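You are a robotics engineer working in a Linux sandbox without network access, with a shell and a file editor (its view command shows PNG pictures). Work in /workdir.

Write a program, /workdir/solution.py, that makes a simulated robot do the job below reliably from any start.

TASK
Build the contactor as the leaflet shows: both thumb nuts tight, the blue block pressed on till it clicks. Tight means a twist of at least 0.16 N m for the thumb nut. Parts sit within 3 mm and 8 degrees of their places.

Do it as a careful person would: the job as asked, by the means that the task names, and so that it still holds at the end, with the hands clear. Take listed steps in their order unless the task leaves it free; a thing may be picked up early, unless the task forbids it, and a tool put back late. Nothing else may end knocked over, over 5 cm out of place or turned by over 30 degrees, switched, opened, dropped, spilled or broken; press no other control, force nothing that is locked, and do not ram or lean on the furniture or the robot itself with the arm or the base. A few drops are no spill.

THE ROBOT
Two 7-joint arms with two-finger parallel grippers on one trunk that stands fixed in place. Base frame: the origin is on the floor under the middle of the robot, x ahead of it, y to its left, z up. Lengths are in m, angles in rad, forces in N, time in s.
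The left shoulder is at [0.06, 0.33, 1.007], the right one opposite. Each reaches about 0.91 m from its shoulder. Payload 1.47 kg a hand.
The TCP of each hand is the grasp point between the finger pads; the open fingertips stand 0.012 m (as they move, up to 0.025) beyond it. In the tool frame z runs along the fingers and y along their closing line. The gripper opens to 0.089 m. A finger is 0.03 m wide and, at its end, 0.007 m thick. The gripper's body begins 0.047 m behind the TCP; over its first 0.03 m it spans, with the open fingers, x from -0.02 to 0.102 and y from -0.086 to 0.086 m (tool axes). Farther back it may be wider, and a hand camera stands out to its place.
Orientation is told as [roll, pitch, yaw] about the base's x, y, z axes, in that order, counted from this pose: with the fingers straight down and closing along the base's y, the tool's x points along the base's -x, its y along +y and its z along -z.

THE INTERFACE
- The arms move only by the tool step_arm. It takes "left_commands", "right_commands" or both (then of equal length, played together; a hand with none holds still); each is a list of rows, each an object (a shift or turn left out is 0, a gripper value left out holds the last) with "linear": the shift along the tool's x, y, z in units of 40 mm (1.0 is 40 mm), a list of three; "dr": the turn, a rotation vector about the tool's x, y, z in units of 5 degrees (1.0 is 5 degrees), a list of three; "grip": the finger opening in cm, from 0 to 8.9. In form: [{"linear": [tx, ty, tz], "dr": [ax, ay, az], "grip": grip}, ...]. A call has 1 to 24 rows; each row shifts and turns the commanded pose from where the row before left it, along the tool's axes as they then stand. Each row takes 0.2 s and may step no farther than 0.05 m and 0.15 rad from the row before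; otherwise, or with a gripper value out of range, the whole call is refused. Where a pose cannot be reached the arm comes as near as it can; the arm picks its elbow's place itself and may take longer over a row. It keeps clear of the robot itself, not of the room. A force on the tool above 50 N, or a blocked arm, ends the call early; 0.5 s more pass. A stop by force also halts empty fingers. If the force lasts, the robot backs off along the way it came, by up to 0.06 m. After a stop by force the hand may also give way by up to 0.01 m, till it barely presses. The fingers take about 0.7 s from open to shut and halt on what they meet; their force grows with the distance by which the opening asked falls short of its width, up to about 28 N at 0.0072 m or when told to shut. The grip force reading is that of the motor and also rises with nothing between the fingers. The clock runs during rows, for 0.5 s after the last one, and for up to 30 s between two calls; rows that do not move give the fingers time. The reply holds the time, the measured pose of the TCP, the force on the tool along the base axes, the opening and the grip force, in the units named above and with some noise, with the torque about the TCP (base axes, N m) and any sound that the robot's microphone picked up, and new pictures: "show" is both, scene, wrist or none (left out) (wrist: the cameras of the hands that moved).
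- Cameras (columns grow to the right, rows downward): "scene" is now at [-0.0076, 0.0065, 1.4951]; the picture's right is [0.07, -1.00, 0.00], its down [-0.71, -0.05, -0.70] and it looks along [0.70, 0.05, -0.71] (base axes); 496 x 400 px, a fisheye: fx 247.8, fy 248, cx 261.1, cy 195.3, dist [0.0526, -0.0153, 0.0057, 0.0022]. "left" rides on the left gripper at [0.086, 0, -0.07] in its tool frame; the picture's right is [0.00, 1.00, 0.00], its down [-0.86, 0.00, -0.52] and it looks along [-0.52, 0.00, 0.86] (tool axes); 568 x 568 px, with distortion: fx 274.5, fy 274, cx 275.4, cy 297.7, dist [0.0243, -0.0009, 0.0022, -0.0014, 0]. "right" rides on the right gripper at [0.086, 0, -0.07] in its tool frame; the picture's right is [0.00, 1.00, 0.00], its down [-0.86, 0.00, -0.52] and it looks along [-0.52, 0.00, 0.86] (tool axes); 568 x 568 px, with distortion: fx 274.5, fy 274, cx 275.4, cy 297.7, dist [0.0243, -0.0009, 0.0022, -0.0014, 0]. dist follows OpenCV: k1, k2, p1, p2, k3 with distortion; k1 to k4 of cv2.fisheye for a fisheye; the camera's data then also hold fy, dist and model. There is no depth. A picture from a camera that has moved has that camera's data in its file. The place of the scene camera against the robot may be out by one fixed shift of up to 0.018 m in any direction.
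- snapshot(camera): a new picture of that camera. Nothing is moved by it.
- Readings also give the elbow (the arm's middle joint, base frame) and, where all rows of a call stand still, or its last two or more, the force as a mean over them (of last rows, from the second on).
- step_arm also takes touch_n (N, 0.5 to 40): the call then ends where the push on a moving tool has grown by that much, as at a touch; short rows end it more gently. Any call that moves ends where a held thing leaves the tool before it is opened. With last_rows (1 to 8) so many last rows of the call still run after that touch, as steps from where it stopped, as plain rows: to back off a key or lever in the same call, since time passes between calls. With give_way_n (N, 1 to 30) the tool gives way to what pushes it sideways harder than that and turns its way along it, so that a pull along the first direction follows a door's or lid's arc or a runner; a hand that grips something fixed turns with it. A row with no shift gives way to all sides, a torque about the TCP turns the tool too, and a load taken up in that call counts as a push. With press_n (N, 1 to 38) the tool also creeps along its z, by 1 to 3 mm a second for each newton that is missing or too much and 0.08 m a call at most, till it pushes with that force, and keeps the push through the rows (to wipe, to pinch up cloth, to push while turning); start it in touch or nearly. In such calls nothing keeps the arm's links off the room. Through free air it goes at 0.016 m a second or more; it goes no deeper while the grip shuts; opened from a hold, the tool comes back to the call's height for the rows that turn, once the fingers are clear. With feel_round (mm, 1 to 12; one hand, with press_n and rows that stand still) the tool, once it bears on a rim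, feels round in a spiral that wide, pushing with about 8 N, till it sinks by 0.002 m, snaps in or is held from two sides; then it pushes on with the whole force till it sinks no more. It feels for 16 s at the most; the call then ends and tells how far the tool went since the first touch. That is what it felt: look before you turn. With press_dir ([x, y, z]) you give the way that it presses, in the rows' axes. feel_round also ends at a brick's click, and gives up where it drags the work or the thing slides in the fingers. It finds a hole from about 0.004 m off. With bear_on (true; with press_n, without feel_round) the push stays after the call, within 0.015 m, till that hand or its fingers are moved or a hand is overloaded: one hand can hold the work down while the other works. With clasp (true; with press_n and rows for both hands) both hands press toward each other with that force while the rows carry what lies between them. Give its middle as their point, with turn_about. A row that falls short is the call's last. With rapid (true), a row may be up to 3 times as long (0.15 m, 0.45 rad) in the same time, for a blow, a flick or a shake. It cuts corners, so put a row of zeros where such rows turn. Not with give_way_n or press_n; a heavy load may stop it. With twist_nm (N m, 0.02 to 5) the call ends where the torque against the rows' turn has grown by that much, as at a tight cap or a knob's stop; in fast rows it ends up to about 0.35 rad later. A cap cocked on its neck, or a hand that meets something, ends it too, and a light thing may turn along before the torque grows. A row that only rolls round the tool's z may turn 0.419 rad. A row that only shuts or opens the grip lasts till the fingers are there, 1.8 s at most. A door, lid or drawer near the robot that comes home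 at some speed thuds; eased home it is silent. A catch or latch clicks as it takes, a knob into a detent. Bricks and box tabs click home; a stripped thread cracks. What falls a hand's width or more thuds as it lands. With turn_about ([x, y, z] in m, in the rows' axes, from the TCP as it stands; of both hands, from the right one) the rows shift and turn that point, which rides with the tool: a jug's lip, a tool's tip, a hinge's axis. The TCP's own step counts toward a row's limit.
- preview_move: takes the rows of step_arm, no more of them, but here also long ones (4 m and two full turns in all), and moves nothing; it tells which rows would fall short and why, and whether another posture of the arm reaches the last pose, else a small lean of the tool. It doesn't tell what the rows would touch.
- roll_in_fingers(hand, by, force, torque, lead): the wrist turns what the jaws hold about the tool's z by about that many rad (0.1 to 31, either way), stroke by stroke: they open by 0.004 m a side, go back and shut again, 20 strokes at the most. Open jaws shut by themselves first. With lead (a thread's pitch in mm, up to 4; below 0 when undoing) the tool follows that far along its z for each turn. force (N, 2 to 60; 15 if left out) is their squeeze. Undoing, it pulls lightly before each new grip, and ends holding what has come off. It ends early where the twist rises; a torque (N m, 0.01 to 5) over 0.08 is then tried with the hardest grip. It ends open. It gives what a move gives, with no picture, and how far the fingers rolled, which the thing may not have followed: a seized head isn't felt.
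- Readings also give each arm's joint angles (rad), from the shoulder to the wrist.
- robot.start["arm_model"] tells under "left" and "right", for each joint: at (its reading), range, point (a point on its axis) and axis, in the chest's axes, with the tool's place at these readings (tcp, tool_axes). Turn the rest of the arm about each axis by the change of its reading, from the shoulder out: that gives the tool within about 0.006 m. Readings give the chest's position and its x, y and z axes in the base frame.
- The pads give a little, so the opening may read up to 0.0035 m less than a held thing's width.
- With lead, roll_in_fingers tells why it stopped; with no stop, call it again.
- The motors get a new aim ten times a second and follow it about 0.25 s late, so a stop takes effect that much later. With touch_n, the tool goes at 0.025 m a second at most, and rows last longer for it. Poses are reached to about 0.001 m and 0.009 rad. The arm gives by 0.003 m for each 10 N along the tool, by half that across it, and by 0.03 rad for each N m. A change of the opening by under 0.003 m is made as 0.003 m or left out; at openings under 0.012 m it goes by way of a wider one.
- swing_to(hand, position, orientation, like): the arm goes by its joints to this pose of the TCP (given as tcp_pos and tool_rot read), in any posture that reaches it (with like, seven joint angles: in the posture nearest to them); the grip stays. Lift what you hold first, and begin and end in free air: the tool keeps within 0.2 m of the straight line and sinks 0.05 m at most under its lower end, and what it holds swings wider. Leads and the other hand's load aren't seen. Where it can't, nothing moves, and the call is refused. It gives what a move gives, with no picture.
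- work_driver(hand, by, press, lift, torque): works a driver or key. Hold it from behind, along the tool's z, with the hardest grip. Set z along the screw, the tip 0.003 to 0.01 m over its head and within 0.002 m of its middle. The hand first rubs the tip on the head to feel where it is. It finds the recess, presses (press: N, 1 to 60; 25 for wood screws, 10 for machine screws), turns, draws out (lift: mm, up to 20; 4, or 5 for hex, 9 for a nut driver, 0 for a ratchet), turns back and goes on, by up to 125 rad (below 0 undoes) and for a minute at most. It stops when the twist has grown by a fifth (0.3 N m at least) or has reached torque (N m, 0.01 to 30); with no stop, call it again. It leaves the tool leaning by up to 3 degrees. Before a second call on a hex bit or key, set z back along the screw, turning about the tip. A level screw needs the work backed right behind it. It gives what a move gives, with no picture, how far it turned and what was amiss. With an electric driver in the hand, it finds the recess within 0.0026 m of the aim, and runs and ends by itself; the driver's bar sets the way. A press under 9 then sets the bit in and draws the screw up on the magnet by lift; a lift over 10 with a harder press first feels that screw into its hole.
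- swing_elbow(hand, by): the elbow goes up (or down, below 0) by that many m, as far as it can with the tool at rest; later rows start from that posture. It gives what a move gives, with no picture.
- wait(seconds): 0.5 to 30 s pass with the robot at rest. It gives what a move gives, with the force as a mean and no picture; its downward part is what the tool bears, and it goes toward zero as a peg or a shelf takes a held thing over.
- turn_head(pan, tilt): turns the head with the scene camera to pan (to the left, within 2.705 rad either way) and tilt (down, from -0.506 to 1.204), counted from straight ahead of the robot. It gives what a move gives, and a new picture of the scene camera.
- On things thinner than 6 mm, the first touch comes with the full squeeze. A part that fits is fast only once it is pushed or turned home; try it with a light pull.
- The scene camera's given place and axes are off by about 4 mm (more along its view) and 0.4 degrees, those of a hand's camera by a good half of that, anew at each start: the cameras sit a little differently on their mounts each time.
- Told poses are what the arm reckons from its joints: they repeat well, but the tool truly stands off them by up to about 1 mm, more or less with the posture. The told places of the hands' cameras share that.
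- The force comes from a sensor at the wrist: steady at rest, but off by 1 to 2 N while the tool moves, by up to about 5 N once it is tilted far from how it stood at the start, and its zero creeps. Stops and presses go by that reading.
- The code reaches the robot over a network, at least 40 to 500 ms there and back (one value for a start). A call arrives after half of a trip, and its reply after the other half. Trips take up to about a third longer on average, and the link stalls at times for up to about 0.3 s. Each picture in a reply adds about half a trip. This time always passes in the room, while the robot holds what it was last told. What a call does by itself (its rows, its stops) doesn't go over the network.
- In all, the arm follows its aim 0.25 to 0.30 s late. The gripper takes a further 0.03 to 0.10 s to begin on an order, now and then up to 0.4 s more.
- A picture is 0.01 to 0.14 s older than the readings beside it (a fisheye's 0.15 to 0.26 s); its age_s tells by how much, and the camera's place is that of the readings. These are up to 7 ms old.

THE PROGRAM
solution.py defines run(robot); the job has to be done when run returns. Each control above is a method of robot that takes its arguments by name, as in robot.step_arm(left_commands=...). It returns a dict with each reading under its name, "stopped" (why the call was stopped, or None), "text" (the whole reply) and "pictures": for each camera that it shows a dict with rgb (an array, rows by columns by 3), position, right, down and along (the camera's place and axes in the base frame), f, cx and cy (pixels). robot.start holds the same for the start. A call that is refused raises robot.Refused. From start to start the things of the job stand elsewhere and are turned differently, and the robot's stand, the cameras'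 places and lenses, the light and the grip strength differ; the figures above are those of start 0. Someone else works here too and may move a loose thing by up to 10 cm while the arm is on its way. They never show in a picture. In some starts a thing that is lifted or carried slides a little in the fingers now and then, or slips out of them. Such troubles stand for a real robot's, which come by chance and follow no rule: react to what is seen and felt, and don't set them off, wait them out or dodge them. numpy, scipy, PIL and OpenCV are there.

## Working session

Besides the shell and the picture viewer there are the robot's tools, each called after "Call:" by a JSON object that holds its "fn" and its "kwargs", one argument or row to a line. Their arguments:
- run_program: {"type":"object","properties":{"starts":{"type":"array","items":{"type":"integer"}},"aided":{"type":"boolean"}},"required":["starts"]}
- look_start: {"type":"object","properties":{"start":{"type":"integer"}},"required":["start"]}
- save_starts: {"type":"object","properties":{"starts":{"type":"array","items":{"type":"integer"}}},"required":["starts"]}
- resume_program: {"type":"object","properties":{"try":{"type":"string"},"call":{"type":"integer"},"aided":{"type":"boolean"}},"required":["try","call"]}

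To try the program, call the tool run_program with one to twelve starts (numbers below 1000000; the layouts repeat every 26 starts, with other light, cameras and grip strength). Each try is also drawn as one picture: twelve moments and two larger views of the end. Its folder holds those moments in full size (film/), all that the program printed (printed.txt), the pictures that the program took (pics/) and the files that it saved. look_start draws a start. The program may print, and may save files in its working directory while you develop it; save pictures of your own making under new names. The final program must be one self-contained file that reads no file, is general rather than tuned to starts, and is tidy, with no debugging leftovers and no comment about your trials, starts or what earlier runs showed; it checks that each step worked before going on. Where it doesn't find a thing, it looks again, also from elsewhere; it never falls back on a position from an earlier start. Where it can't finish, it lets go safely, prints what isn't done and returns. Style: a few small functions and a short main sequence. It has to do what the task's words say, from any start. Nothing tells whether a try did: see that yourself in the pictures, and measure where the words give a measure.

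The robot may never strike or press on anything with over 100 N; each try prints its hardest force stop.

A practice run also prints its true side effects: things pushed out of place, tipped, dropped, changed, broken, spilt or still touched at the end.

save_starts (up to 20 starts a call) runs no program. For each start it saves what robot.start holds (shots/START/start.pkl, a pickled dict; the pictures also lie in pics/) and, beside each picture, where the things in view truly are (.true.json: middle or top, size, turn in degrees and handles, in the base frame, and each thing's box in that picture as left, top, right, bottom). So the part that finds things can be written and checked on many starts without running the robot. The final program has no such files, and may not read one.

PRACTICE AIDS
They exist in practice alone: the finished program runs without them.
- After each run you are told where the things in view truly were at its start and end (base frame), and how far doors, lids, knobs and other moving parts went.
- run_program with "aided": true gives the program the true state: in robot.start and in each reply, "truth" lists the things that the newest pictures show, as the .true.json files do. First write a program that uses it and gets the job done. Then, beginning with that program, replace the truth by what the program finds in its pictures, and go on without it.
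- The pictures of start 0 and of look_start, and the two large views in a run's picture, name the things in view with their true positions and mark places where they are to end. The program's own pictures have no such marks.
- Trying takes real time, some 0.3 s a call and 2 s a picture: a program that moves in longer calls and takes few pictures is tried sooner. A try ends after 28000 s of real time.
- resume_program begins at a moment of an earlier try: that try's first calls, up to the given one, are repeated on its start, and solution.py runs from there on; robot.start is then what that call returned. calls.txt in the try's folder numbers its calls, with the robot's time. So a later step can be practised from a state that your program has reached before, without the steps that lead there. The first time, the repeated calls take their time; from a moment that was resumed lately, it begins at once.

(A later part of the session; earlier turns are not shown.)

```bash
cd /workdir; mkdir -p dev; cat > dev/tab.py <<'E'
import json,pickle,glob,sys
for s in range(26):
    seen={}
    for f in glob.glob(f'shots/{s}/pics/*.true.json'):
        for t in json.load(open(f))['things']:
            seen[(t['name'],tuple(t['centre']))]=t
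    d=pickle.load(open(f'shots/{s}/start.pkl','rb'))
    print('---',s,d['left_tcp_pos'],d['right_tcp_pos'],d['chest position'],d['head pan, tilt'])
    for k,t in sorted(seen.items()):
        if s<4 or t['name'] in('contactor base','contactor housing','arc cover'):
            print('   ',{a:b for a,b in t.items() if a!='box'})
E
python3 dev/tab.py
```

```text
--- 0 [0.3854, 0.0683, 1.0837] [0.4076, -0.2183, 1.0865] [0.0001, -0.0, 1.0069] [0.068, 0.789]
    {'name': 'armature carrier', 'centre': [0.751, 0.281, 0.774], 'size': [0.141, 0.018, 0.052], 'yaw': -81.0, 'tilt': 0, 'foot_top_z': [0.748, 0.8]}
    {'name': 'buffer pad', 'centre': [0.599, 0.22, 0.752], 'size': [0.067, 0.018, 0.008], 'yaw': -81.0, 'tilt': 0, 'foot_top_z': [0.748, 0.756]}
    {'name': 'contact bridge', 'centre': [0.745, -0.207, 0.752], 'size': [0.014, 0.032, 0.009], 'yaw': -83.0, 'tilt': 0, 'foot_top_z': [0.748, 0.757]}
    {'name': 'contact bridge', 'centre': [0.751, -0.256, 0.752], 'size': [0.014, 0.032, 0.009], 'yaw': -83.0, 'tilt': 0, 'foot_top_z': [0.748, 0.757]}
    {'name': 'contactor base', 'centre': [0.739, 0.01, 0.804], 'size': [0.176, 0.066, 0.128], 'yaw': -92.0, 'tilt': 0, 'foot_top_z': [0.74, 0.868]}
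    {'name': 'contactor coil', 'centre': [0.593, 0.35, 0.76], 'size': [0.049, 0.046, 0.024], 'yaw': -81.0, 'tilt': 0, 'foot_top_z': [0.748, 0.772]}
    {'name': 'contactor housing', 'centre': [0.825, 0.354, 0.788], 'size': [0.15, 0.058, 0.08], 'yaw': -81.0, 'tilt': 0, 'foot_top_z': [0.748, 0.828]}
    {'name': 'copper terminal', 'centre': [0.59, -0.225, 0.754], 'size': [0.014, 0.036, 0.011], 'yaw': 97.0, 'tilt': 0, 'foot_top_z': [0.748, 0.759]}
    {'name': 'copper terminal', 'centre': [0.596, -0.275, 0.754], 'size': [0.014, 0.036, 0.011], 'yaw': 97.0, 'tilt': 0, 'foot_top_z': [0.748, 0.759]}
    {'name': 'copper terminal', 'centre': [0.602, -0.325, 0.754], 'size': [0.014, 0.036, 0.011], 'yaw': 97.0, 'tilt': 0, 'foot_top_z': [0.748, 0.759]}
    {'name': 'copper terminal', 'centre': [0.674, -0.215, 0.754], 'size': [0.014, 0.036, 0.011], 'yaw': -83.0, 'tilt': 0, 'foot_top_z': [0.748, 0.759]}
    {'name': 'copper terminal', 'centre': [0.68, -0.265, 0.754], 'size': [0.014, 0.036, 0.011], 'yaw': -83.0, 'tilt': 0, 'foot_top_z': [0.748, 0.759]}
    {'name': 'copper terminal', 'centre': [0.686, -0.314, 0.754], 'size': [0.014, 0.036, 0.011], 'yaw': -83.0, 'tilt': 0, 'foot_top_z': [0.748, 0.759]}
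    {'name': 'magnet core', 'centre': [0.673, 0.232, 0.766], 'size': [0.068, 0.018, 0.036], 'yaw': -81.0, 'tilt': 0, 'foot_top_z': [0.748, 0.784]}
    {'name': 'return spring', 'centre': [0.673, 0.389, 0.77], 'size': [0.013, 0.013, 0.044], 'yaw': -81.0, 'tilt': 0, 'foot_top_z': [0.748, 0.792]}
    {'name': 'return spring', 'centre': [0.681, 0.34, 0.77], 'size': [0.013, 0.013, 0.044], 'yaw': -81.0, 'tilt': 0, 'foot_top_z': [0.748, 0.792]}
--- 1 [0.378, 0.1022, 1.0795] [0.3081, -0.6444, 1.0262] [-0.0001, -0.0001, 1.0069] [0.162, 0.984]
    {'name': 'arc cover', 'centre': [0.846, -0.3, 0.769], 'size': [0.15, 0.058, 0.043], 'yaw': -77.0, 'tilt': 0, 'foot_top_z': [0.748, 0.791]}
    {'name': 'armature carrier', 'centre': [0.742, 0.274, 0.774], 'size': [0.141, 0.018, 0.052], 'yaw': -101.0, 'tilt': 0, 'foot_top_z': [0.748, 0.8]}
    {'name': 'buffer pad', 'centre': [0.578, 0.271, 0.752], 'size': [0.067, 0.018, 0.008], 'yaw': -101.0, 'tilt': 0, 'foot_top_z': [0.748, 0.756]}
    {'name': 'contact bridge', 'centre': [0.729, -0.213, 0.752], 'size': [0.014, 0.032, 0.009], 'yaw': -77.0, 'tilt': 0, 'foot_top_z': [0.748, 0.757]}
    {'name': 'contact bridge', 'centre': [0.74, -0.262, 0.752], 'size': [0.014, 0.032, 0.009], 'yaw': -77.0, 'tilt': 0, 'foot_top_z': [0.748, 0.757]}
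    {'name': 'contact bridge', 'centre': [0.751, -0.311, 0.752], 'size': [0.014, 0.032, 0.009], 'yaw': -77.0, 'tilt': 0, 'foot_top_z': [0.748, 0.757]}
    {'name': 'contactor base', 'centre': [0.731, 0.033, 0.804], 'size': [0.176, 0.066, 0.128], 'yaw': -54.0, 'tilt': 0, 'foot_top_z': [0.74, 0.868]}
    {'name': 'contactor coil', 'centre': [0.618, 0.395, 0.76], 'size': [0.049, 0.046, 0.024], 'yaw': -101.0, 'tilt': 0, 'foot_top_z': [0.748, 0.772]}
    {'name': 'contactor housing', 'centre': [0.837, 0.316, 0.788], 'size': [0.15, 0.058, 0.08], 'yaw': -101.0, 'tilt': 0, 'foot_top_z': [0.748, 0.828]}
    {'name': 'copper terminal', 'centre': [0.576, -0.248, 0.754], 'size': [0.014, 0.036, 0.011], 'yaw': 103.0, 'tilt': 0, 'foot_top_z': [0.748, 0.759]}
    {'name': 'copper terminal', 'centre': [0.587, -0.297, 0.754], 'size': [0.014, 0.036, 0.011], 'yaw': 103.0, 'tilt': 0, 'foot_top_z': [0.748, 0.759]}
    {'name': 'copper terminal', 'centre': [0.598, -0.345, 0.754], 'size': [0.014, 0.036, 0.011], 'yaw': 103.0, 'tilt': 0, 'foot_top_z': [0.748, 0.759]}
    {'name': 'copper terminal', 'centre': [0.659, -0.229, 0.754], 'size': [0.014, 0.036, 0.011], 'yaw': -77.0, 'tilt': 0, 'foot_top_z': [0.748, 0.759]}
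    {'name': 'copper terminal', 'centre': [0.67, -0.278, 0.754], 'size': [0.014, 0.036, 0.011], 'yaw': -77.0, 'tilt': 0, 'foot_top_z': [0.748, 0.759]}
    {'name': 'copper terminal', 'centre': [0.681, -0.327, 0.754], 'size': [0.014, 0.036, 0.011], 'yaw': -77.0, 'tilt': 0, 'foot_top_z': [0.748, 0.759]}
    {'name': 'magnet core', 'centre': [0.652, 0.256, 0.766], 'size': [0.068, 0.018, 0.036], 'yaw': -101.0, 'tilt': 0, 'foot_top_z': [0.748, 0.784]}
--- 2 [0.3823, 0.0859, 1.0844] [0.4982, -0.2579, 0.9924] [-0.0001, 0.0, 1.0072] [-0.024, 0.791]
    {'name': 'armature carrier', 'centre': [0.762, 0.241, 0.774], 'size': [0.141, 0.018, 0.052], 'yaw': -79.0, 'tilt': 0, 'foot_top_z': [0.748, 0.8]}
    {'name': 'buffer pad', 'centre': [0.611, 0.178, 0.752], 'size': [0.067, 0.018, 0.008], 'yaw': -79.0, 'tilt': 0, 'foot_top_z': [0.748, 0.756]}
    {'name': 'contact bridge', 'centre': [0.712, -0.167, 0.752], 'size': [0.014, 0.032, 0.009], 'yaw': -87.0, 'tilt': 0, 'foot_top_z': [0.748, 0.757]}
    {'name': 'contact bridge', 'centre': [0.714, -0.217, 0.752], 'size': [0.014, 0.032, 0.009], 'yaw': -87.0, 'tilt': 0, 'foot_top_z': [0.748, 0.757]}
    {'name': 'contact bridge', 'centre': [0.717, -0.267, 0.752], 'size': [0.014, 0.032, 0.009], 'yaw': -87.0, 'tilt': 0, 'foot_top_z': [0.748, 0.757]}
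    {'name': 'contactor base', 'centre': [0.718, -0.009, 0.804], 'size': [0.176, 0.066, 0.128], 'yaw': -63.0, 'tilt': 0, 'foot_top_z': [0.74, 0.868]}
    {'name': 'contactor coil', 'centre': [0.602, 0.308, 0.76], 'size': [0.049, 0.046, 0.024], 'yaw': -79.0, 'tilt': 0, 'foot_top_z': [0.748, 0.772]}
    {'name': 'contactor housing', 'centre': [0.835, 0.316, 0.788], 'size': [0.15, 0.058, 0.08], 'yaw': -79.0, 'tilt': 0, 'foot_top_z': [0.748, 0.828]}
    {'name': 'copper terminal', 'centre': [0.556, -0.175, 0.754], 'size': [0.014, 0.036, 0.011], 'yaw': 93.0, 'tilt': 0, 'foot_top_z': [0.748, 0.759]}
    {'name': 'copper terminal', 'centre': [0.558, -0.225, 0.754], 'size': [0.014, 0.036, 0.011], 'yaw': 93.0, 'tilt': 0, 'foot_top_z': [0.748, 0.759]}
    {'name': 'copper terminal', 'centre': [0.561, -0.275, 0.754], 'size': [0.014, 0.036, 0.011], 'yaw': 93.0, 'tilt': 0, 'foot_top_z': [0.748, 0.759]}
    {'name': 'copper terminal', 'centre': [0.64, -0.171, 0.754], 'size': [0.014, 0.036, 0.011], 'yaw': -87.0, 'tilt': 0, 'foot_top_z': [0.748, 0.759]}
    {'name': 'copper terminal', 'centre': [0.643, -0.221, 0.754], 'size': [0.014, 0.036, 0.011], 'yaw': -87.0, 'tilt': 0, 'foot_top_z': [0.748, 0.759]}
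    {'name': 'copper terminal', 'centre': [0.645, -0.271, 0.754], 'size': [0.014, 0.036, 0.011], 'yaw': -87.0, 'tilt': 0, 'foot_top_z': [0.748, 0.759]}
    {'name': 'magnet core', 'centre': [0.685, 0.191, 0.766], 'size': [0.068, 0.018, 0.036], 'yaw': -79.0, 'tilt': 0, 'foot_top_z': [0.748, 0.784]}
    {'name': 'return spring', 'centre': [0.69, 0.299, 0.77], 'size': [0.013, 0.013, 0.044], 'yaw': -79.0, 'tilt': 0, 'foot_top_z': [0.748, 0.792]}
--- 3 [0.4549, 0.0822, 1.0499] [0.4088, -0.2172, 1.0891] [0.0001, 0.0, 1.0071] [-0.375, 0.709]
    {'name': 'armature carrier', 'centre': [0.744, 0.231, 0.774], 'size': [0.141, 0.018, 0.052], 'yaw': -90.0, 'tilt': 0, 'foot_top_z': [0.748, 0.8]}
    {'name': 'buffer pad', 'centre': [0.584, 0.196, 0.752], 'size': [0.067, 0.018, 0.008], 'yaw': -90.0, 'tilt': 0, 'foot_top_z': [0.748, 0.756]}
    {'name': 'contact bridge', 'centre': [0.73, -0.21, 0.752], 'size': [0.014, 0.032, 0.009], 'yaw': -90.0, 'tilt': 0, 'foot_top_z': [0.748, 0.757]}
    {'name': 'contact bridge', 'centre': [0.73, -0.16, 0.752], 'size': [0.014, 0.032, 0.009], 'yaw': -90.0, 'tilt': 0, 'foot_top_z': [0.748, 0.757]}
    {'name': 'contactor base', 'centre': [0.761, 0.0, 0.804], 'size': [0.176, 0.066, 0.128], 'yaw': -92.0, 'tilt': 0, 'foot_top_z': [0.74, 0.868]}
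    {'name': 'contactor coil', 'centre': [0.599, 0.326, 0.76], 'size': [0.049, 0.046, 0.024], 'yaw': -90.0, 'tilt': 0, 'foot_top_z': [0.748, 0.772]}
    {'name': 'contactor housing', 'centre': [0.829, 0.292, 0.788], 'size': [0.15, 0.058, 0.08], 'yaw': -90.0, 'tilt': 0, 'foot_top_z': [0.748, 0.828]}
    {'name': 'copper terminal', 'centre': [0.574, -0.26, 0.754], 'size': [0.014, 0.036, 0.011], 'yaw': 90.0, 'tilt': 0, 'foot_top_z': [0.748, 0.759]}
    {'name': 'copper terminal', 'centre': [0.574, -0.21, 0.754], 'size': [0.014, 0.036, 0.011], 'yaw': 90.0, 'tilt': 0, 'foot_top_z': [0.748, 0.759]}
    {'name': 'copper terminal', 'centre': [0.574, -0.16, 0.754], 'size': [0.014, 0.036, 0.011], 'yaw': 90.0, 'tilt': 0, 'foot_top_z': [0.748, 0.759]}
    {'name': 'copper terminal', 'centre': [0.658, -0.26, 0.754], 'size': [0.014, 0.036, 0.011], 'yaw': -90.0, 'tilt': 0, 'foot_top_z': [0.748, 0.759]}
    {'name': 'copper terminal', 'centre': [0.658, -0.21, 0.754], 'size': [0.014, 0.036, 0.011], 'yaw': -90.0, 'tilt': 0, 'foot_top_z': [0.748, 0.759]}
    {'name': 'copper terminal', 'centre': [0.658, -0.16, 0.754], 'size': [0.014, 0.036, 0.011], 'yaw': -90.0, 'tilt': 0, 'foot_top_z': [0.748, 0.759]}
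    {'name': 'magnet core', 'centre': [0.659, 0.196, 0.766], 'size': [0.068, 0.018, 0.036], 'yaw': -90.0, 'tilt': 0, 'foot_top_z': [0.748, 0.784]}
    {'name': 'return spring', 'centre': [0.684, 0.301, 0.77], 'size': [0.013, 0.013, 0.044], 'yaw': -90.0, 'tilt': 0, 'foot_top_z': [0.748, 0.792]}
    {'name': 'return spring', 'centre': [0.684, 0.351, 0.77], 'size': [0.013, 0.013, 0.044], 'yaw': -90.0, 'tilt': 0, 'foot_top_z': [0.748, 0.792]}
--- 4 [0.3834, 0.08, 1.0623] [0.3762, -0.2692, 1.0885] [0.0, 0.0001, 1.0069] [0.023, 0.787]
    {'name': 'contactor base', 'centre': [0.74, -0.011, 0.804], 'size': [0.176, 0.066, 0.128], 'yaw': -75.0, 'tilt': 0, 'foot_top_z': [0.74, 0.868]}
    {'name': 'contactor housing', 'centre': [0.838, 0.291, 0.788], 'size': [0.15, 0.058, 0.08], 'yaw': -97.0, 'tilt': 0, 'foot_top_z': [0.748, 0.828]}
--- 5 [0.3784, 0.102, 1.0667] [0.3811, -0.2619, 1.0806] [-0.0001, 0.0, 1.0069] [0.25, 0.452]
    {'name': 'contactor base', 'centre': [0.717, -0.002, 0.804], 'size': [0.176, 0.066, 0.128], 'yaw': -84.0, 'tilt': 0, 'foot_top_z': [0.74, 0.868]}
    {'name': 'contactor housing', 'centre': [0.847, 0.331, 0.788], 'size': [0.15, 0.058, 0.08], 'yaw': -78.0, 'tilt': 0, 'foot_top_z': [0.748, 0.828]}
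--- 6 [0.5077, 0.1758, 0.9856] [0.4492, -0.3387, 1.0032] [-0.0001, -0.0001, 1.0071] [-0.068, 0.829]
    {'name': 'contactor base', 'centre': [0.761, -0.03, 0.804], 'size': [0.176, 0.066, 0.128], 'yaw': -107.0, 'tilt': 0, 'foot_top_z': [0.74, 0.868]}
    {'name': 'contactor housing', 'centre': [0.85, 0.311, 0.788], 'size': [0.15, 0.058, 0.08], 'yaw': -104.0, 'tilt': 0, 'foot_top_z': [0.748, 0.828]}
--- 7 [0.3806, 0.0926, 1.0593] [0.3909, -0.247, 1.0687] [-0.0001, -0.0001, 1.0069] [0.066, 1.068]
    {'name': 'arc cover', 'centre': [0.84, -0.307, 0.769], 'size': [0.15, 0.058, 0.043], 'yaw': -93.0, 'tilt': 0, 'foot_top_z': [0.748, 0.791]}
    {'name': 'contactor base', 'centre': [0.726, 0.0, 0.804], 'size': [0.176, 0.066, 0.128], 'yaw': -83.0, 'tilt': 0, 'foot_top_z': [0.74, 0.868]}
    {'name': 'contactor housing', 'centre': [0.853, 0.325, 0.788], 'size': [0.15, 0.058, 0.08], 'yaw': -98.0, 'tilt': 0, 'foot_top_z': [0.748, 0.828]}
--- 8 [0.4483, 0.1145, 1.0036] [0.4743, -0.2456, 1.0156] [0.0001, -0.0003, 1.007] [-0.382, 1.122]
    {'name': 'contactor base', 'centre': [0.734, -0.011, 0.804], 'size': [0.176, 0.066, 0.128], 'yaw': -68.0, 'tilt': 0, 'foot_top_z': [0.74, 0.868]}
    {'name': 'contactor housing', 'centre': [0.831, 0.301, 0.788], 'size': [0.15, 0.058, 0.08], 'yaw': -89.0, 'tilt': 0, 'foot_top_z': [0.748, 0.828]}
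--- 9 [0.4554, 0.0819, 1.0348] [0.407, -0.2201, 1.0843] [0.0001, -0.0001, 1.0072] [0.07, 0.812]
    {'name': 'contactor base', 'centre': [0.784, -0.032, 0.804], 'size': [0.176, 0.066, 0.128], 'yaw': -89.0, 'tilt': 0, 'foot_top_z': [0.74, 0.868]}
    {'name': 'contactor housing', 'centre': [0.82, 0.269, 0.788], 'size': [0.15, 0.058, 0.08], 'yaw': -95.0, 'tilt': 0, 'foot_top_z': [0.748, 0.828]}
--- 10 [0.4489, 0.1129, 1.0305] [0.3996, -0.2332, 1.0462] [-0.0001, -0.0001, 1.007] [0.044, 1.098]
    {'name': 'contactor base', 'centre': [0.729, -0.016, 0.804], 'size': [0.176, 0.066, 0.128], 'yaw': -55.0, 'tilt': 0, 'foot_top_z': [0.74, 0.868]}
    {'name': 'contactor housing', 'centre': [0.818, 0.278, 0.788], 'size': [0.15, 0.058, 0.08], 'yaw': -91.0, 'tilt': 0, 'foot_top_z': [0.748, 0.828]}
--- 11 [0.3849, 0.0733, 1.0708] [0.3978, -0.2367, 1.0789] [0.0001, -0.0, 1.0072] [-0.225, 0.993]
    {'name': 'contactor base', 'centre': [0.781, 0.012, 0.804], 'size': [0.176, 0.066, 0.128], 'yaw': -73.0, 'tilt': 0, 'foot_top_z': [0.74, 0.868]}
    {'name': 'contactor housing', 'centre': [0.839, 0.302, 0.788], 'size': [0.15, 0.058, 0.08], 'yaw': -86.0, 'tilt': 0, 'foot_top_z': [0.748, 0.828]}
--- 12 [0.3713, 0.1237, 1.0752] [0.3885, -0.2518, 1.0779] [-0.0001, 0.0, 1.0071] [-0.12, 0.88]
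    {'name': 'contactor base', 'centre': [0.758, -0.004, 0.804], 'size': [0.176, 0.066, 0.128], 'yaw': -104.0, 'tilt': 0, 'foot_top_z': [0.74, 0.868]}
    {'name': 'contactor housing', 'centre': [0.847, 0.327, 0.788], 'size': [0.15, 0.058, 0.08], 'yaw': -80.0, 'tilt': 0, 'foot_top_z': [0.748, 0.828]}
--- 13 [0.4436, 0.1316, 1.0203] [0.3987, -0.2367, 1.0891] [0.0, -0.0, 1.007] [-0.122, 0.836]
    {'name': 'contactor base', 'centre': [0.783, -0.001, 0.804], 'size': [0.176, 0.066, 0.128], 'yaw': -85.0, 'tilt': 0, 'foot_top_z': [0.74, 0.868]}
    {'name': 'contactor housing', 'centre': [0.853, 0.271, 0.788], 'size': [0.15, 0.058, 0.08], 'yaw': -96.0, 'tilt': 0, 'foot_top_z': [0.748, 0.828]}
--- 14 [0.4407, 0.1413, 1.0642] [0.4099, -0.2149, 1.0385] [0.0001, -0.0002, 1.007] [0.138, 0.944]
    {'name': 'contactor base', 'centre': [0.703, 0.008, 0.804], 'size': [0.176, 0.066, 0.128], 'yaw': -68.0, 'tilt': 0, 'foot_top_z': [0.74, 0.868]}
    {'name': 'contactor housing', 'centre': [0.867, 0.312, 0.788], 'size': [0.15, 0.058, 0.08], 'yaw': -92.0, 'tilt': 0, 'foot_top_z': [0.748, 0.828]}
--- 15 [0.4491, 0.1116, 1.0128] [0.3167, -0.6378, 1.0379] [0.0001, -0.0001, 1.0069] [-0.108, 0.84]
    {'name': 'contactor base', 'centre': [0.742, 0.017, 0.804], 'size': [0.176, 0.066, 0.128], 'yaw': -102.0, 'tilt': 0, 'foot_top_z': [0.74, 0.868]}
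    {'name': 'contactor housing', 'centre': [0.844, 0.298, 0.788], 'size': [0.15, 0.058, 0.08], 'yaw': -97.0, 'tilt': 0, 'foot_top_z': [0.748, 0.828]}
--- 16 [0.4551, 0.0827, 1.0069] [0.4098, -0.2158, 1.0671] [0.0001, 0.0, 1.007] [0.028, 0.798]
    {'name': 'contactor base', 'centre': [0.744, 0.0, 0.804], 'size': [0.176, 0.066, 0.128], 'yaw': -58.0, 'tilt': 0, 'foot_top_z': [0.74, 0.868]}
    {'name': 'contactor housing', 'centre': [0.824, 0.315, 0.788], 'size': [0.15, 0.058, 0.08], 'yaw': -83.0, 'tilt': 0, 'foot_top_z': [0.748, 0.828]}
--- 17 [0.3862, 0.0659, 1.0824] [0.3899, -0.2488, 1.0864] [-0.0, 0.0001, 1.007] [0.305, 0.904]
    {'name': 'contactor base', 'centre': [0.768, -0.003, 0.804], 'size': [0.176, 0.066, 0.128], 'yaw': -98.0, 'tilt': 0, 'foot_top_z': [0.74, 0.868]}
    {'name': 'contactor housing', 'centre': [0.863, 0.29, 0.788], 'size': [0.15, 0.058, 0.08], 'yaw': -97.0, 'tilt': 0, 'foot_top_z': [0.748, 0.828]}
--- 18 [0.4857, 0.1156, 0.9811] [0.4779, -0.2808, 0.989] [-0.0001, -0.0, 1.007] [0.047, 0.796]
    {'name': 'contactor base', 'centre': [0.79, 0.004, 0.804], 'size': [0.176, 0.066, 0.128], 'yaw': -66.0, 'tilt': 0, 'foot_top_z': [0.74, 0.868]}
    {'name': 'contactor housing', 'centre': [0.836, 0.37, 0.788], 'size': [0.15, 0.058, 0.08], 'yaw': -75.0, 'tilt': 0, 'foot_top_z': [0.748, 0.828]}
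--- 19 [0.3796, 0.0957, 1.0608] [0.4143, -0.2056, 1.0777] [0.0, 0.0001, 1.0071] [0.056, 0.799]
    {'name': 'contactor base', 'centre': [0.751, -0.003, 0.804], 'size': [0.176, 0.066, 0.128], 'yaw': -90.0, 'tilt': 0, 'foot_top_z': [0.74, 0.868]}
    {'name': 'contactor housing', 'centre': [0.823, 0.33, 0.788], 'size': [0.15, 0.058, 0.08], 'yaw': -76.0, 'tilt': 0, 'foot_top_z': [0.748, 0.828]}
--- 20 [0.3757, 0.1095, 1.0792] [0.4985, -0.2306, 0.9929] [-0.0, 0.0001, 1.007] [-0.401, 0.991]
    {'name': 'arc cover', 'centre': [0.841, -0.26, 0.769], 'size': [0.15, 0.058, 0.043], 'yaw': -88.0, 'tilt': 0, 'foot_top_z': [0.748, 0.791]}
    {'name': 'contactor base', 'centre': [0.794, 0.02, 0.804], 'size': [0.176, 0.066, 0.128], 'yaw': -97.0, 'tilt': 0, 'foot_top_z': [0.74, 0.868]}
    {'name': 'contactor housing', 'centre': [0.85, 0.297, 0.788], 'size': [0.15, 0.058, 0.08], 'yaw': -99.0, 'tilt': 0, 'foot_top_z': [0.748, 0.828]}
--- 21 [0.4506, 0.1056, 1.0434] [0.3832, -0.2598, 1.0887] [0.0002, 0.0, 1.007] [-0.01, 0.393]
    {'name': 'contactor base', 'centre': [0.746, 0.015, 0.804], 'size': [0.176, 0.066, 0.128], 'yaw': -113.0, 'tilt': 0, 'foot_top_z': [0.74, 0.868]}
    {'name': 'contactor housing', 'centre': [0.838, 0.356, 0.788], 'size': [0.15, 0.058, 0.08], 'yaw': -78.0, 'tilt': 0, 'foot_top_z': [0.748, 0.828]}
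--- 22 [0.4416, 0.1394, 0.9973] [0.3978, -0.2365, 1.0551] [-0.0001, -0.0001, 1.0069] [-0.052, 0.785]
    {'name': 'arc cover', 'centre': [0.83, -0.332, 0.769], 'size': [0.15, 0.058, 0.043], 'yaw': -95.0, 'tilt': 0, 'foot_top_z': [0.748, 0.791]}
    {'name': 'contactor base', 'centre': [0.714, -0.028, 0.804], 'size': [0.176, 0.066, 0.128], 'yaw': -89.0, 'tilt': 0, 'foot_top_z': [0.74, 0.868]}
    {'name': 'contactor housing', 'centre': [0.836, 0.328, 0.788], 'size': [0.15, 0.058, 0.08], 'yaw': -85.0, 'tilt': 0, 'foot_top_z': [0.748, 0.828]}
--- 23 [0.4459, 0.1237, 0.9811] [0.4945, -0.322, 1.0076] [0.0001, -0.0, 1.0071] [-0.148, 0.778]
    {'name': 'arc cover', 'centre': [0.826, -0.296, 0.769], 'size': [0.15, 0.058, 0.043], 'yaw': -98.0, 'tilt': 0, 'foot_top_z': [0.748, 0.791]}
    {'name': 'contactor base', 'centre': [0.786, 0.0, 0.804], 'size': [0.176, 0.066, 0.128], 'yaw': -81.0, 'tilt': 0, 'foot_top_z': [0.74, 0.868]}
    {'name': 'contactor housing', 'centre': [0.83, 0.269, 0.788], 'size': [0.15, 0.058, 0.08], 'yaw': -92.0, 'tilt': 0, 'foot_top_z': [0.748, 0.828]}
--- 24 [0.5143, 0.0893, 0.9966] [0.4263, -0.2427, 1.0887] [0.0001, -0.0002, 1.0072] [0.124, 0.682]
    {'name': 'contactor base', 'centre': [0.76, -0.01, 0.804], 'size': [0.176, 0.066, 0.128], 'yaw': -71.0, 'tilt': 0, 'foot_top_z': [0.74, 0.868]}
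    {'name': 'contactor housing', 'centre': [0.835, 0.3, 0.788], 'size': [0.15, 0.058, 0.08], 'yaw': -88.0, 'tilt': 0, 'foot_top_z': [0.748, 0.828]}
--- 25 [0.4525, 0.0966, 1.0168] [0.4007, -0.2324, 1.0509] [0.0001, 0.0, 1.007] [-0.307, 0.45]
    {'name': 'contactor base', 'centre': [0.79, -0.001, 0.804], 'size': [0.176, 0.066, 0.128], 'yaw': -102.0, 'tilt': 0, 'foot_top_z': [0.74, 0.868]}
    {'name': 'contactor housing', 'centre': [0.82, 0.295, 0.788], 'size': [0.15, 0.058, 0.08], 'yaw': -88.0, 'tilt': 0, 'foot_top_z': [0.748, 0.828]}
```

```bash
cd /workdir; cat > dev/mont.py <<'E'
import pickle,numpy as np,cv2
ims=[]
for s in range(26):
    d=pickle.load(open(f'shots/{s}/start.pkl','rb'))
    ims.append(d['pictures']['scene']['rgb'][:,:,::-1])
for k in range(0,18,9):
    g=np.vstack([np.hstack(ims[k+r*3:k+r*3+3]) for r in range(3)])
    cv2.imwrite(f'pics/sc{k}.png',g)
E
python3 dev/mont.py
```

```text
(no output)
```

View /workdir/pics/sc0.png

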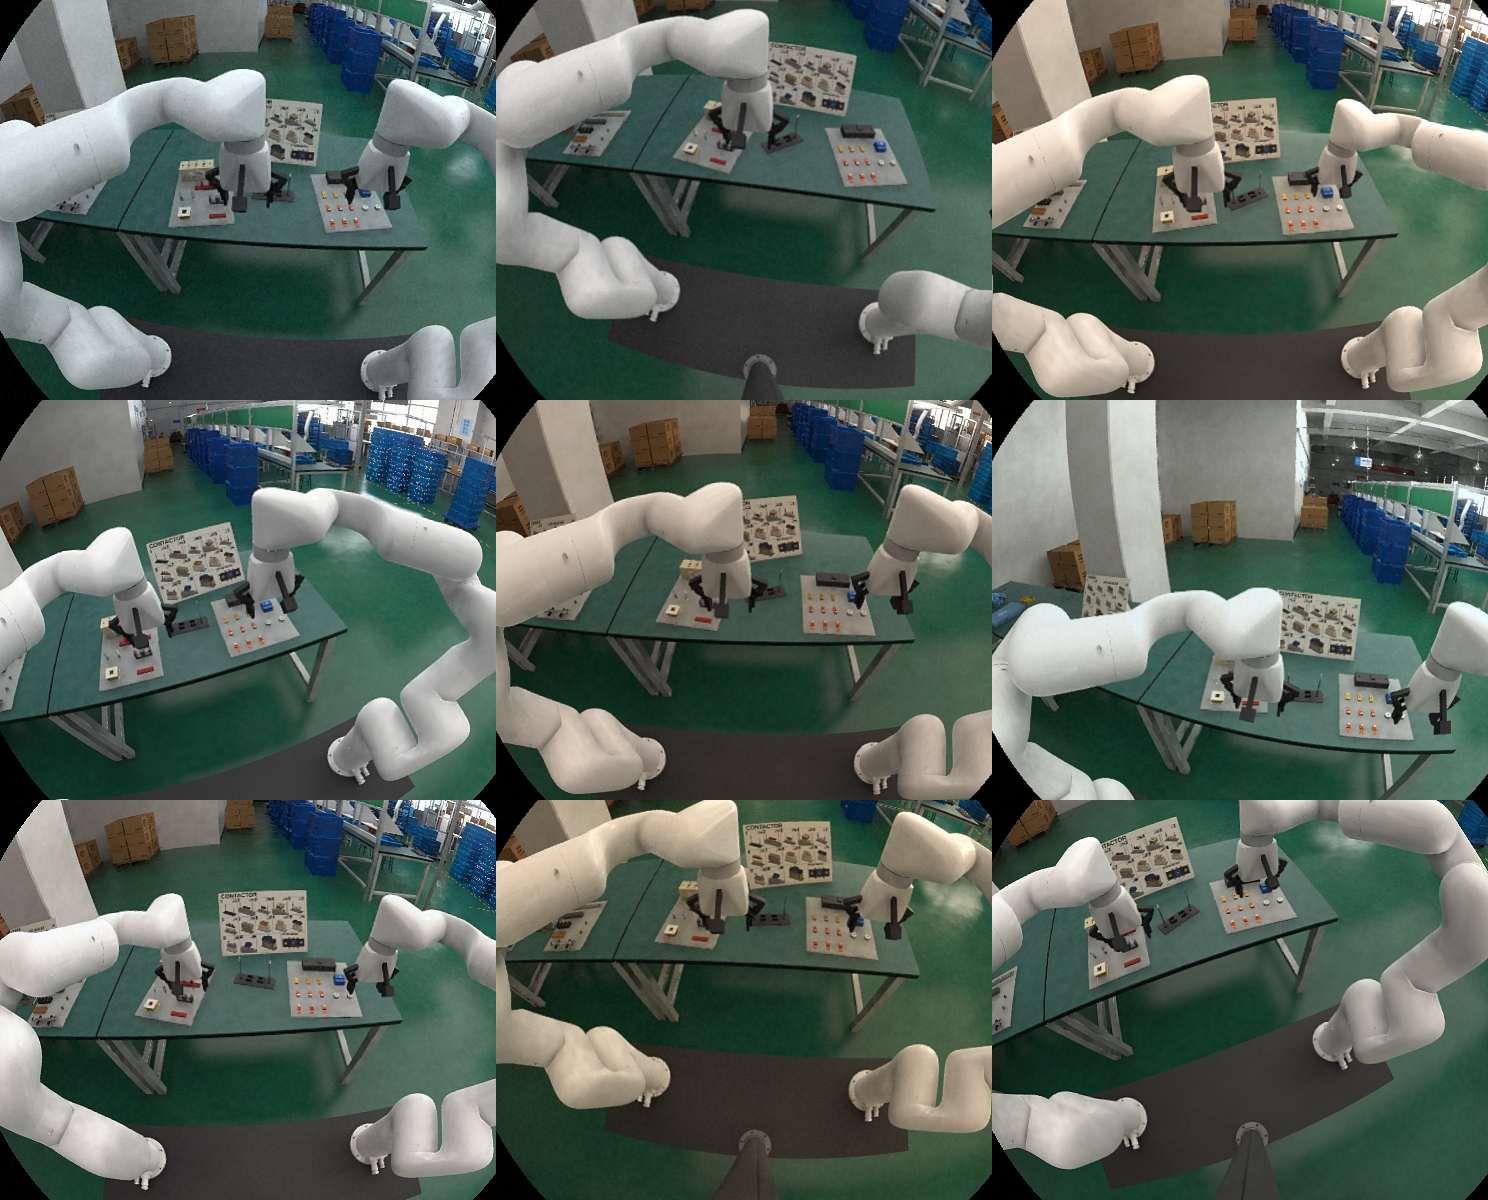

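```bash
cd /workdir; cat > dev/lib.py <<'E'
import numpy as np, cv2, pickle, json
from scipy.spatial.transform import Rotation as Rot
DOWN=np.diag([-1.,1.,-1.])
def rot_of(rpy): return Rot.from_euler('xyz',rpy).as_matrix()@DOWN
def orient(yaw=0,pitch=0,roll=0): return rot_of([roll,pitch,yaw])
def rpy_of(R): return Rot.from_matrix(R@DOWN.T).as_euler('xyz')
def cam_R(p): return np.array([p['right'],p['down'],p['along']],float)
def Kof(p): return np.array([[p['f'],0,p['cx']],[0,p['fy'],p['cy']],[0,0,1.]])
def project(p,P):
    P=np.asarray(P,float); sh=P.shape[:-1]
    Q=(P.reshape(-1,3)-np.array(p['position']))@cam_R(p).T
    x=Q[:,0]/Q[:,2];y=Q[:,1]/Q[:,2]
    d=p['dist']
    if p['model']=='fisheye':
        r=np.hypot(x,y)+1e-12;t=np.arctan(r)
        td=t*(1+d[0]*t**2+d[1]*t**4+d[2]*t**6+d[3]*t**8); xd=x*td/r;yd=y*td/r
    else:
        r2=x*x+y*y;k=1+d[0]*r2+d[1]*r2**2+d[4]*r2**3
        xd=x*k+2*d[2]*x*y+d[3]*(r2+2*x*x);yd=y*k+d[2]*(r2+2*y*y)+2*d[3]*x*y
    return np.stack([xd*p['f']+p['cx'],yd*p['fy']+p['cy']],-1).reshape(*sh,2)
def rays(p,uv):
    uv=np.asarray(uv,float).reshape(-1,1,2)
    if p['model']=='fisheye': n=cv2.fisheye.undistortPoints(uv,Kof(p),np.array(p['dist'],float))
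    else: n=cv2.undistortPoints(uv,Kof(p),np.array(p['dist'],float))
    n=n.reshape(-1,2)
    return np.c_[n,np.ones(len(n))]@cam_R(p)
def hit(p,uv,z):
    r=rays(p,uv);o=np.array(p['position']);return o+r*((z-o[2])/r[:,2])[:,None]
def tri(obs):
    A=np.zeros((3,3));b=np.zeros(3)
    for p,uv in obs:
        r=rays(p,uv)[0];r/=np.linalg.norm(r);M=np.eye(3)-np.outer(r,r);A+=M;b+=M@np.array(p['position'])
    return np.linalg.solve(A,b)
class Arm:
    def __init__(s,robot,name,st=None):
        s.robot=robot;s.name=name;s.take(st or robot.start);s.sync()
    def take(s,r):
        s.r=r;s.mp=np.array(r[s.name+'_tcp_pos']);s.mR=rot_of(r[s.name+'_tool_rot']);return r
    def sync(s): s.p=s.mp.copy();s.R=s.mR.copy()
    def rows(s,p,R,step=0.04,turn=0.14,p0=None,R0=None):
        p0=s.p if p0 is None else p0;R0=s.R if R0 is None else R0
        rv=Rot.from_matrix(R0.T@R).as_rotvec();d=np.array(p)-p0
        n=max(1,int(np.ceil(max(np.linalg.norm(d)/step,np.linalg.norm(rv)/turn))))
        out=[]
        for i in range(n):
            Ri=R0@Rot.from_rotvec(rv*i/n).as_matrix()
            out.append({'linear':(Ri.T@d/n/0.04).tolist(),'dr':(np.degrees(rv)/n/5).tolist()})
        return out
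    def step(s,rows,**kw):
        return s.take(s.robot.step_arm(**{s.name+'_commands':rows},**kw))
    def go(s,p=None,R=None,grip=None,step=0.04,turn=0.14,show=None,still=0,**kw):
        p=s.p if p is None else np.array(p,float);R=s.R if R is None else R
        rows=s.rows(p,R,step,turn)+[{} for _ in range(still)]
        if grip is not None: rows[0]['grip']=grip*100
        while rows:
            k=dict(kw)
            if show and len(rows)<=24:k['show']=show
            r=s.step(rows[:24],**k);rows=rows[24:]
            if r['stopped']:
                s.sync();return r
        s.p=p;s.R=R
        return r
    def err(s): return np.round((s.mp-s.p)*1000,1),np.round(np.degrees(Rot.from_matrix(s.mR@s.R.T).as_rotvec()),2)
E
cat > dev/t1.py <<'E'
import sys;sys.path.insert(0,'dev')
from lib import *
for s,uvs in ((6,[(222,156),(308,153)]),(7,[(746-496,89),(832-496,82)]),(3,[(162,611-400),(243,594-400)])):
    d=pickle.load(open(f'shots/{s}/start.pkl','rb'))
    print(hit(d['pictures']['scene'],uvs,0.74))
d=pickle.load(open(f'shots/6/start.pkl','rb'))
for z in (.9,.95,1.0,1.05):print(hit(d['pictures']['scene'],[(219,92),(307,90)],z))
E
python3 dev/t1.py
```

```text
[[ 0.95027443  0.12049971  0.74      ]
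 [ 0.94663045 -0.30527993  0.74      ]]
[[ 0.94125088  0.12231402  0.74      ]
 [ 1.0528     -0.30414873  0.74      ]]
[[ 0.88280157  0.10227101  0.74      ]
 [ 0.85915466 -0.28638879  0.74      ]]
[[ 1.35448262  0.1451589   0.9       ]
 [ 1.35183049 -0.36950623  0.9       ]]
[[ 1.23911118  0.13235162  0.95      ]
 [ 1.23668332 -0.33879371  0.95      ]]
[[ 1.12373974  0.11954434  1.        ]
 [ 1.12153614 -0.30808119  1.        ]]
[[ 1.00836831  0.10673706  1.05      ]
 [ 1.00638897 -0.27736868  1.05      ]]
```

```bash
cd /workdir; cat > dev/mk.sh <<'E'
#!/bin/bash
# concatenates the given files into solution.py
cd /workdir; cat "$@" > solution.py
E
chmod +x dev/mk.sh
cat > dev/e1.py <<'E'

CAM=np.array([0.086,0,-0.07])
def run(robot):
    L=Arm(robot,'left');R=Arm(robot,'right')
    print(robot.start.get('truth'))
    L.go([0.5,0.4,1.05],orient())
    n=np.array([-0.84,0,0.55])
    Rt=orient(0,-np.radians(30))
    for (y,h,d) in [(-0.09,0.6,0.28),(-0.22,0.8,0.2),(-0.09,0.8,0.2),(0.03,0.8,0.2),(0.03,0.45,0.17),(-0.09,0.45,0.17),(-0.22,0.45,0.17)]:
        c=np.array([0.95+0.17*h,y,0.74+0.26*h])+n*d
        p=c-Rt@CAM
        r=R.go(p,Rt,show='wrist',still=2)
        print(p,R.err(),r['stopped'])
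    print(r['text'])
    R.go([0.6,-0.3,1.0],orient(),show='both',still=2)
E
dev/mk.sh dev/lib.py dev/e1.py
```

```text
(no output)
```

Call:
{"fn": "run_program", "kwargs": {
  "starts": [6],
  "aided": true
}}

```text
start 6: the program ran to its end; ended at 19 s after 9 calls; force stops 0; side effects: none; picture: runs/004_start6/film.png
truly, at the start (base frame, m): contactor base middle [0.761, -0.03, 0.804], turned -107.0 degrees; buffer pad middle [0.589, 0.278, 0.752], turned -104.0 degrees; magnet core middle [0.662, 0.26, 0.766], turned -104.0 degrees; contactor coil middle [0.635, 0.401, 0.76], turned -104.0 degrees; return spring middle [0.724, 0.404, 0.77], turned -104.0 degrees; armature carrier middle [0.753, 0.273, 0.774], turned -104.0 degrees; contactor housing middle [0.85, 0.311, 0.788], turned -104.0 degrees; copper terminal middle [0.584, -0.193, 0.754], turned 85.0 degrees; copper terminal middle [0.668, -0.201, 0.754], turned -95.0 degrees; contact bridge middle [0.739, -0.208, 0.752], turned -95.0 degrees; copper terminal middle [0.579, -0.243, 0.754], turned 85.0 degrees; copper terminal middle [0.663, -0.251, 0.754], turned -95.0 degrees; contact bridge middle [0.735, -0.258, 0.752], turned -95.0 degrees; copper terminal middle [0.575, -0.293, 0.754], turned 85.0 degrees; copper terminal middle [0.659, -0.301, 0.754], turned -95.0 degrees; contact bridge middle [0.73, -0.307, 0.752], turned -95.0 degrees
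truly, at the end (base frame, m): contactor base middle [0.761, -0.03, 0.804], turned -107.0 degrees; buffer pad middle [0.589, 0.278, 0.752], turned -104.0 degrees; magnet core middle [0.662, 0.26, 0.766], turned -104.0 degrees; contactor coil middle [0.635, 0.401, 0.76], turned -104.0 degrees; return spring middle [0.724, 0.404, 0.77], turned -104.0 degrees; armature carrier middle [0.753, 0.273, 0.774], turned -104.0 degrees; contactor housing middle [0.85, 0.311, 0.788], turned -104.0 degrees; copper terminal middle [0.584, -0.193, 0.754], turned 85.0 degrees; copper terminal middle [0.668, -0.201, 0.754], turned -95.0 degrees; contact bridge middle [0.739, -0.208, 0.752], turned -95.0 degrees; copper terminal middle [0.579, -0.243, 0.754], turned 85.0 degrees; copper terminal middle [0.663, -0.251, 0.754], turned -95.0 degrees; contact bridge middle [0.735, -0.258, 0.752], turned -95.0 degrees; copper terminal middle [0.575, -0.293, 0.754], turned 85.0 degrees; copper terminal middle [0.659, -0.301, 0.754], turned -95.0 degrees; contact bridge middle [0.73, -0.307, 0.752], turned -95.0 degrees
'name': 'copper terminal', 'centre': [0.579, -0.243, 0.754], 'size': [0.014, 0.036, 0.011], 'yaw': 85.0, 'tilt': 0, 'foot_top_z': [0.748, 0.759]}, {'name': 'copper terminal', 'centre': [0.663, -0.251, 0.754], 'size': [0.014, 0.036, 0.011], 'yaw': -95.0, 'tilt': 0, 'foot_top_z': [0.748, 0.759]}, {'name': 'contact bridge', 'centre': [0.735, -0.258, 0.752], 'size': [0.014, 0.032, 0.009], 'yaw': -95.0, 'tilt': 0, 'foot_top_z': [0.748, 0.757]}, {'name': 'copper terminal', 'centre': [0.575, -0.293, 0.754], 'size': [0.014, 0.036, 0.011], 'yaw': 85.0, 'tilt': 0, 'foot_top_z': [0.748, 0.759]}, {'name': 'copper terminal', 'centre': [0.659, -0.301, 0.754], 'size': [0.014, 0.036, 0.011],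 'yaw': -95.0, 'tilt': 0, 'foot_top_z': [0.748, 0.759]}, {'name': 'contact bridge', 'centre': [0.73, -0.307, 0.752], 'size': [0.014, 0.032, 0.009], 'yaw': -95.0, 'tilt': 0, 'foot_top_z': [0.748, 0.757]}]
[ 0.92627818 -0.09        1.03237822] (array([-112.4,  -58. ,   -7.2]), array([0.1 , 6.91, 0.05])) None
[ 1.02747818 -0.22        1.04037822] (array([-212.4,   69.2,  -16.3]), array([0.1 , 6.91, 0.05])) None
[ 1.02747818 -0.09        1.04037822] (array([-213. ,  -55.4,  -16.2]), array([0. , 6.8, 0. ])) None
[1.02747818 0.03       1.04037822] (array([-214.6, -171.4,  -16.4]), array([0.1 , 6.8 , 0.05])) None
[0.99317818 0.03       0.93287822] (array([-227.4, -170.7,  -11.5]), array([0.  , 6.91, 0.  ])) None
[ 0.99317818 -0.09        0.93287822] (array([-226.4, -170.3,  -11.6]), array([0.1 , 6.91, 0.05])) None
[ 0.99317818 -0.22        0.93287822] (array([-226.3, -170.7,  -11.7]), array([0.  , 6.91, 0.  ])) None
time_s: 15.1
left_tcp_pos: [0.5005, 0.3991, 1.0494]
left_tool_rot: [0.0, -0.002, 0.002]
left_wrist_force: [0.0, 0.2, -0.2]
left_mean force: [-0.06, 0.2, -0.18]
left_moment: [-0.03, -0.01, 0.0]
left_finger_gap: 0.0888
left_grasp_force: 0.0
left_joint angles: [1.131, -0.316, -1.127, 1.922, -0.29, 1.367, -3.054]
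left_elbow: [0.0732, 0.413, 1.293]
right_tcp_pos: [0.7669, -0.3907, 0.9212]
right_tool_rot: [0.0, -0.403, 0.0]
right_wrist_force: [0.0, 0.0, 0.1]
right_mean force: [0.07, 0.11, 0.1]
right_moment: [0.0, 0.01, 0.0]
right_finger_gap: 0.0888
right_grasp_force: 0.0
right_joint angles: [-0.415, 0.634, 0.415, 1.489, -0.311, 0.675, -3.06]
right_elbow: [0.2628, -0.396, 1.2149]
right joints allow a turn about the tool's z of: [6.283, -0.175]
chest position: [-0.0001, -0.0001, 1.0071]
chest axes: [[1.0, -0.0001, 0.0], [0.0001, 1.0, 0.0], [0.0, 0.0, 1.0]]
head pan, tilt: [-0.068, 0.829]
```

```bash
cd /workdir; ls runs/004_start6 runs/004_start6/*/; cat runs/004_start6/calls.txt | cut -c1-300
```

```text
runs/004_start6:
calls.txt
film
film.png
pics
printed.txt
solution.py

runs/004_start6/film/:
00_0s.png
01_0s.png
02_6s.png
03_6s.png
04_6s.png
05_11s.png
06_11s.png
07_18s.png
08_18s.png
09_18s.png
10_19s.png
11_19s.png

runs/004_start6/pics/:
000_left.json
000_left.png
000_right.json
000_right.png
000_scene.json
000_scene.png
002_right.json
002_right.png
004_right.json
004_right.png
005_right.json
005_right.png
006_right.json
006_right.png
007_right.json
007_right.png
009_right.json
009_right.png
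010_right.json
010_right.png
011_right.json
011_right.png
011_scene.json
011_scene.png
1 2.8 s step_arm
2 6.3 s step_arm
3 7.3 s step_arm
4 8.3 s step_arm
5 9.3 s step_arm
6 11.3 s step_arm
7 13.1 s step_arm
8 15.1 s step_arm
9 18.5 s step_arm
```

View /workdir/runs/004_start6/film.png

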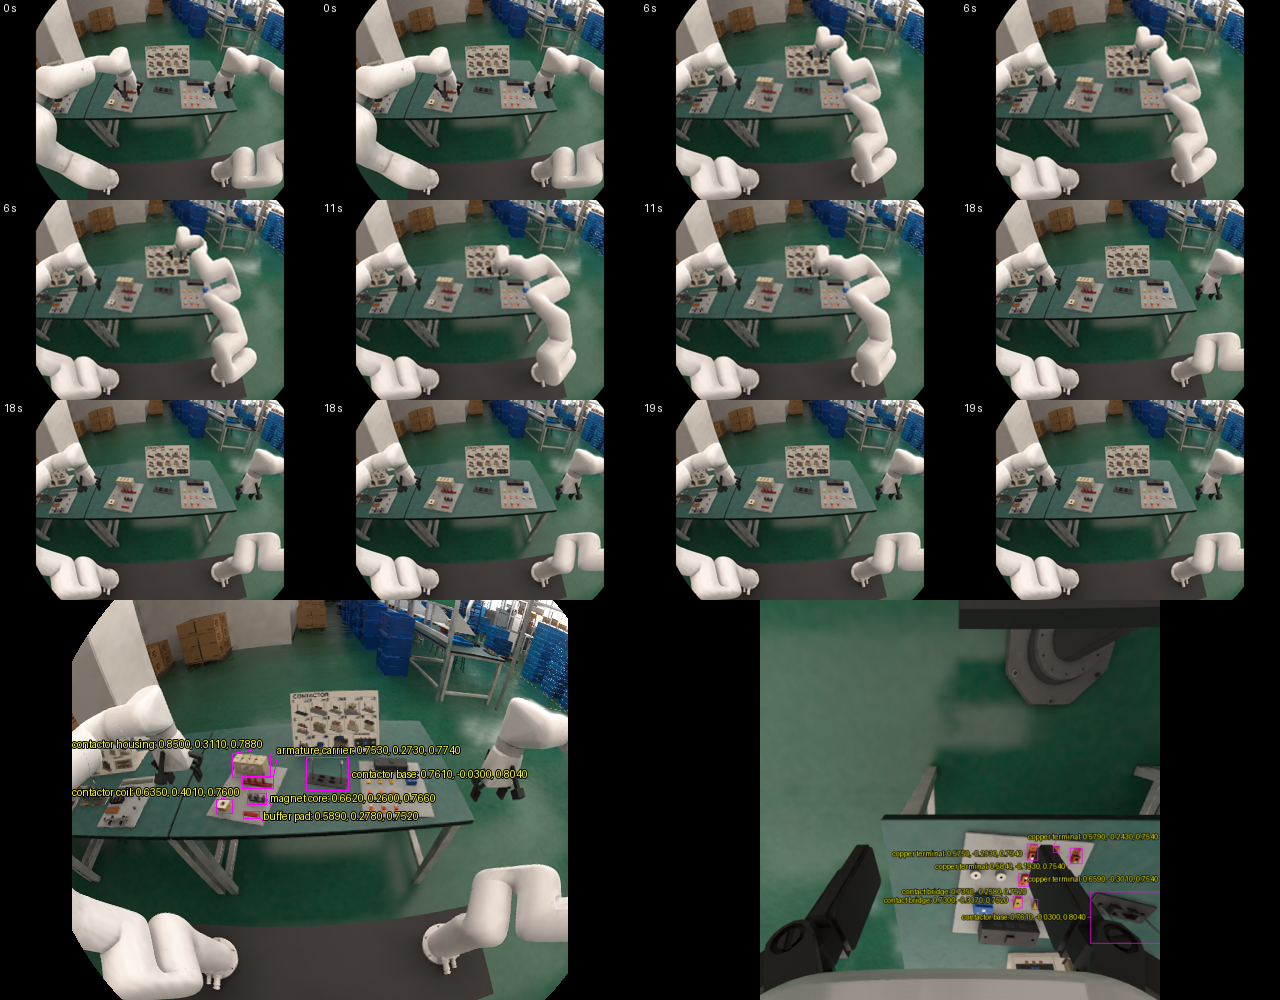

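```bash
cd /workdir; cat > dev/show.py <<'E'
import sys,cv2,numpy as np
# usage: show.py out scale cols rot180 files...
out,sc,cols,rot=sys.argv[1],float(sys.argv[2]),int(sys.argv[3]),int(sys.argv[4])
ims=[]
for f in sys.argv[5:]:
    crop=None
    if ':' in f:
        f,c=f.split(':');crop=list(map(int,c.split(',')))
    im=cv2.imread(f)
    if rot: im=im[::-1,::-1]
    if crop: im=im[crop[1]:crop[3],crop[0]:crop[2]]
    ims.append(cv2.resize(im,None,fx=sc,fy=sc,interpolation=cv2.INTER_CUBIC if sc>=1 else cv2.INTER_AREA))
h=max(i.shape[0] for i in ims);w=max(i.shape[1] for i in ims)
ims=[cv2.copyMakeBorder(i,0,h-i.shape[0],0,w-i.shape[1],0) for i in ims]
while len(ims)%cols: ims.append(ims[0]*0)
cv2.imwrite(out,np.vstack([np.hstack(ims[i:i+cols]) for i in range(0,len(ims),cols)]))
E
P=runs/004_start6/pics; python3 dev/show.py pics/a.png 1.5 2 1 $P/004_right.png $P/007_right.png
```

```text
(no output)
```

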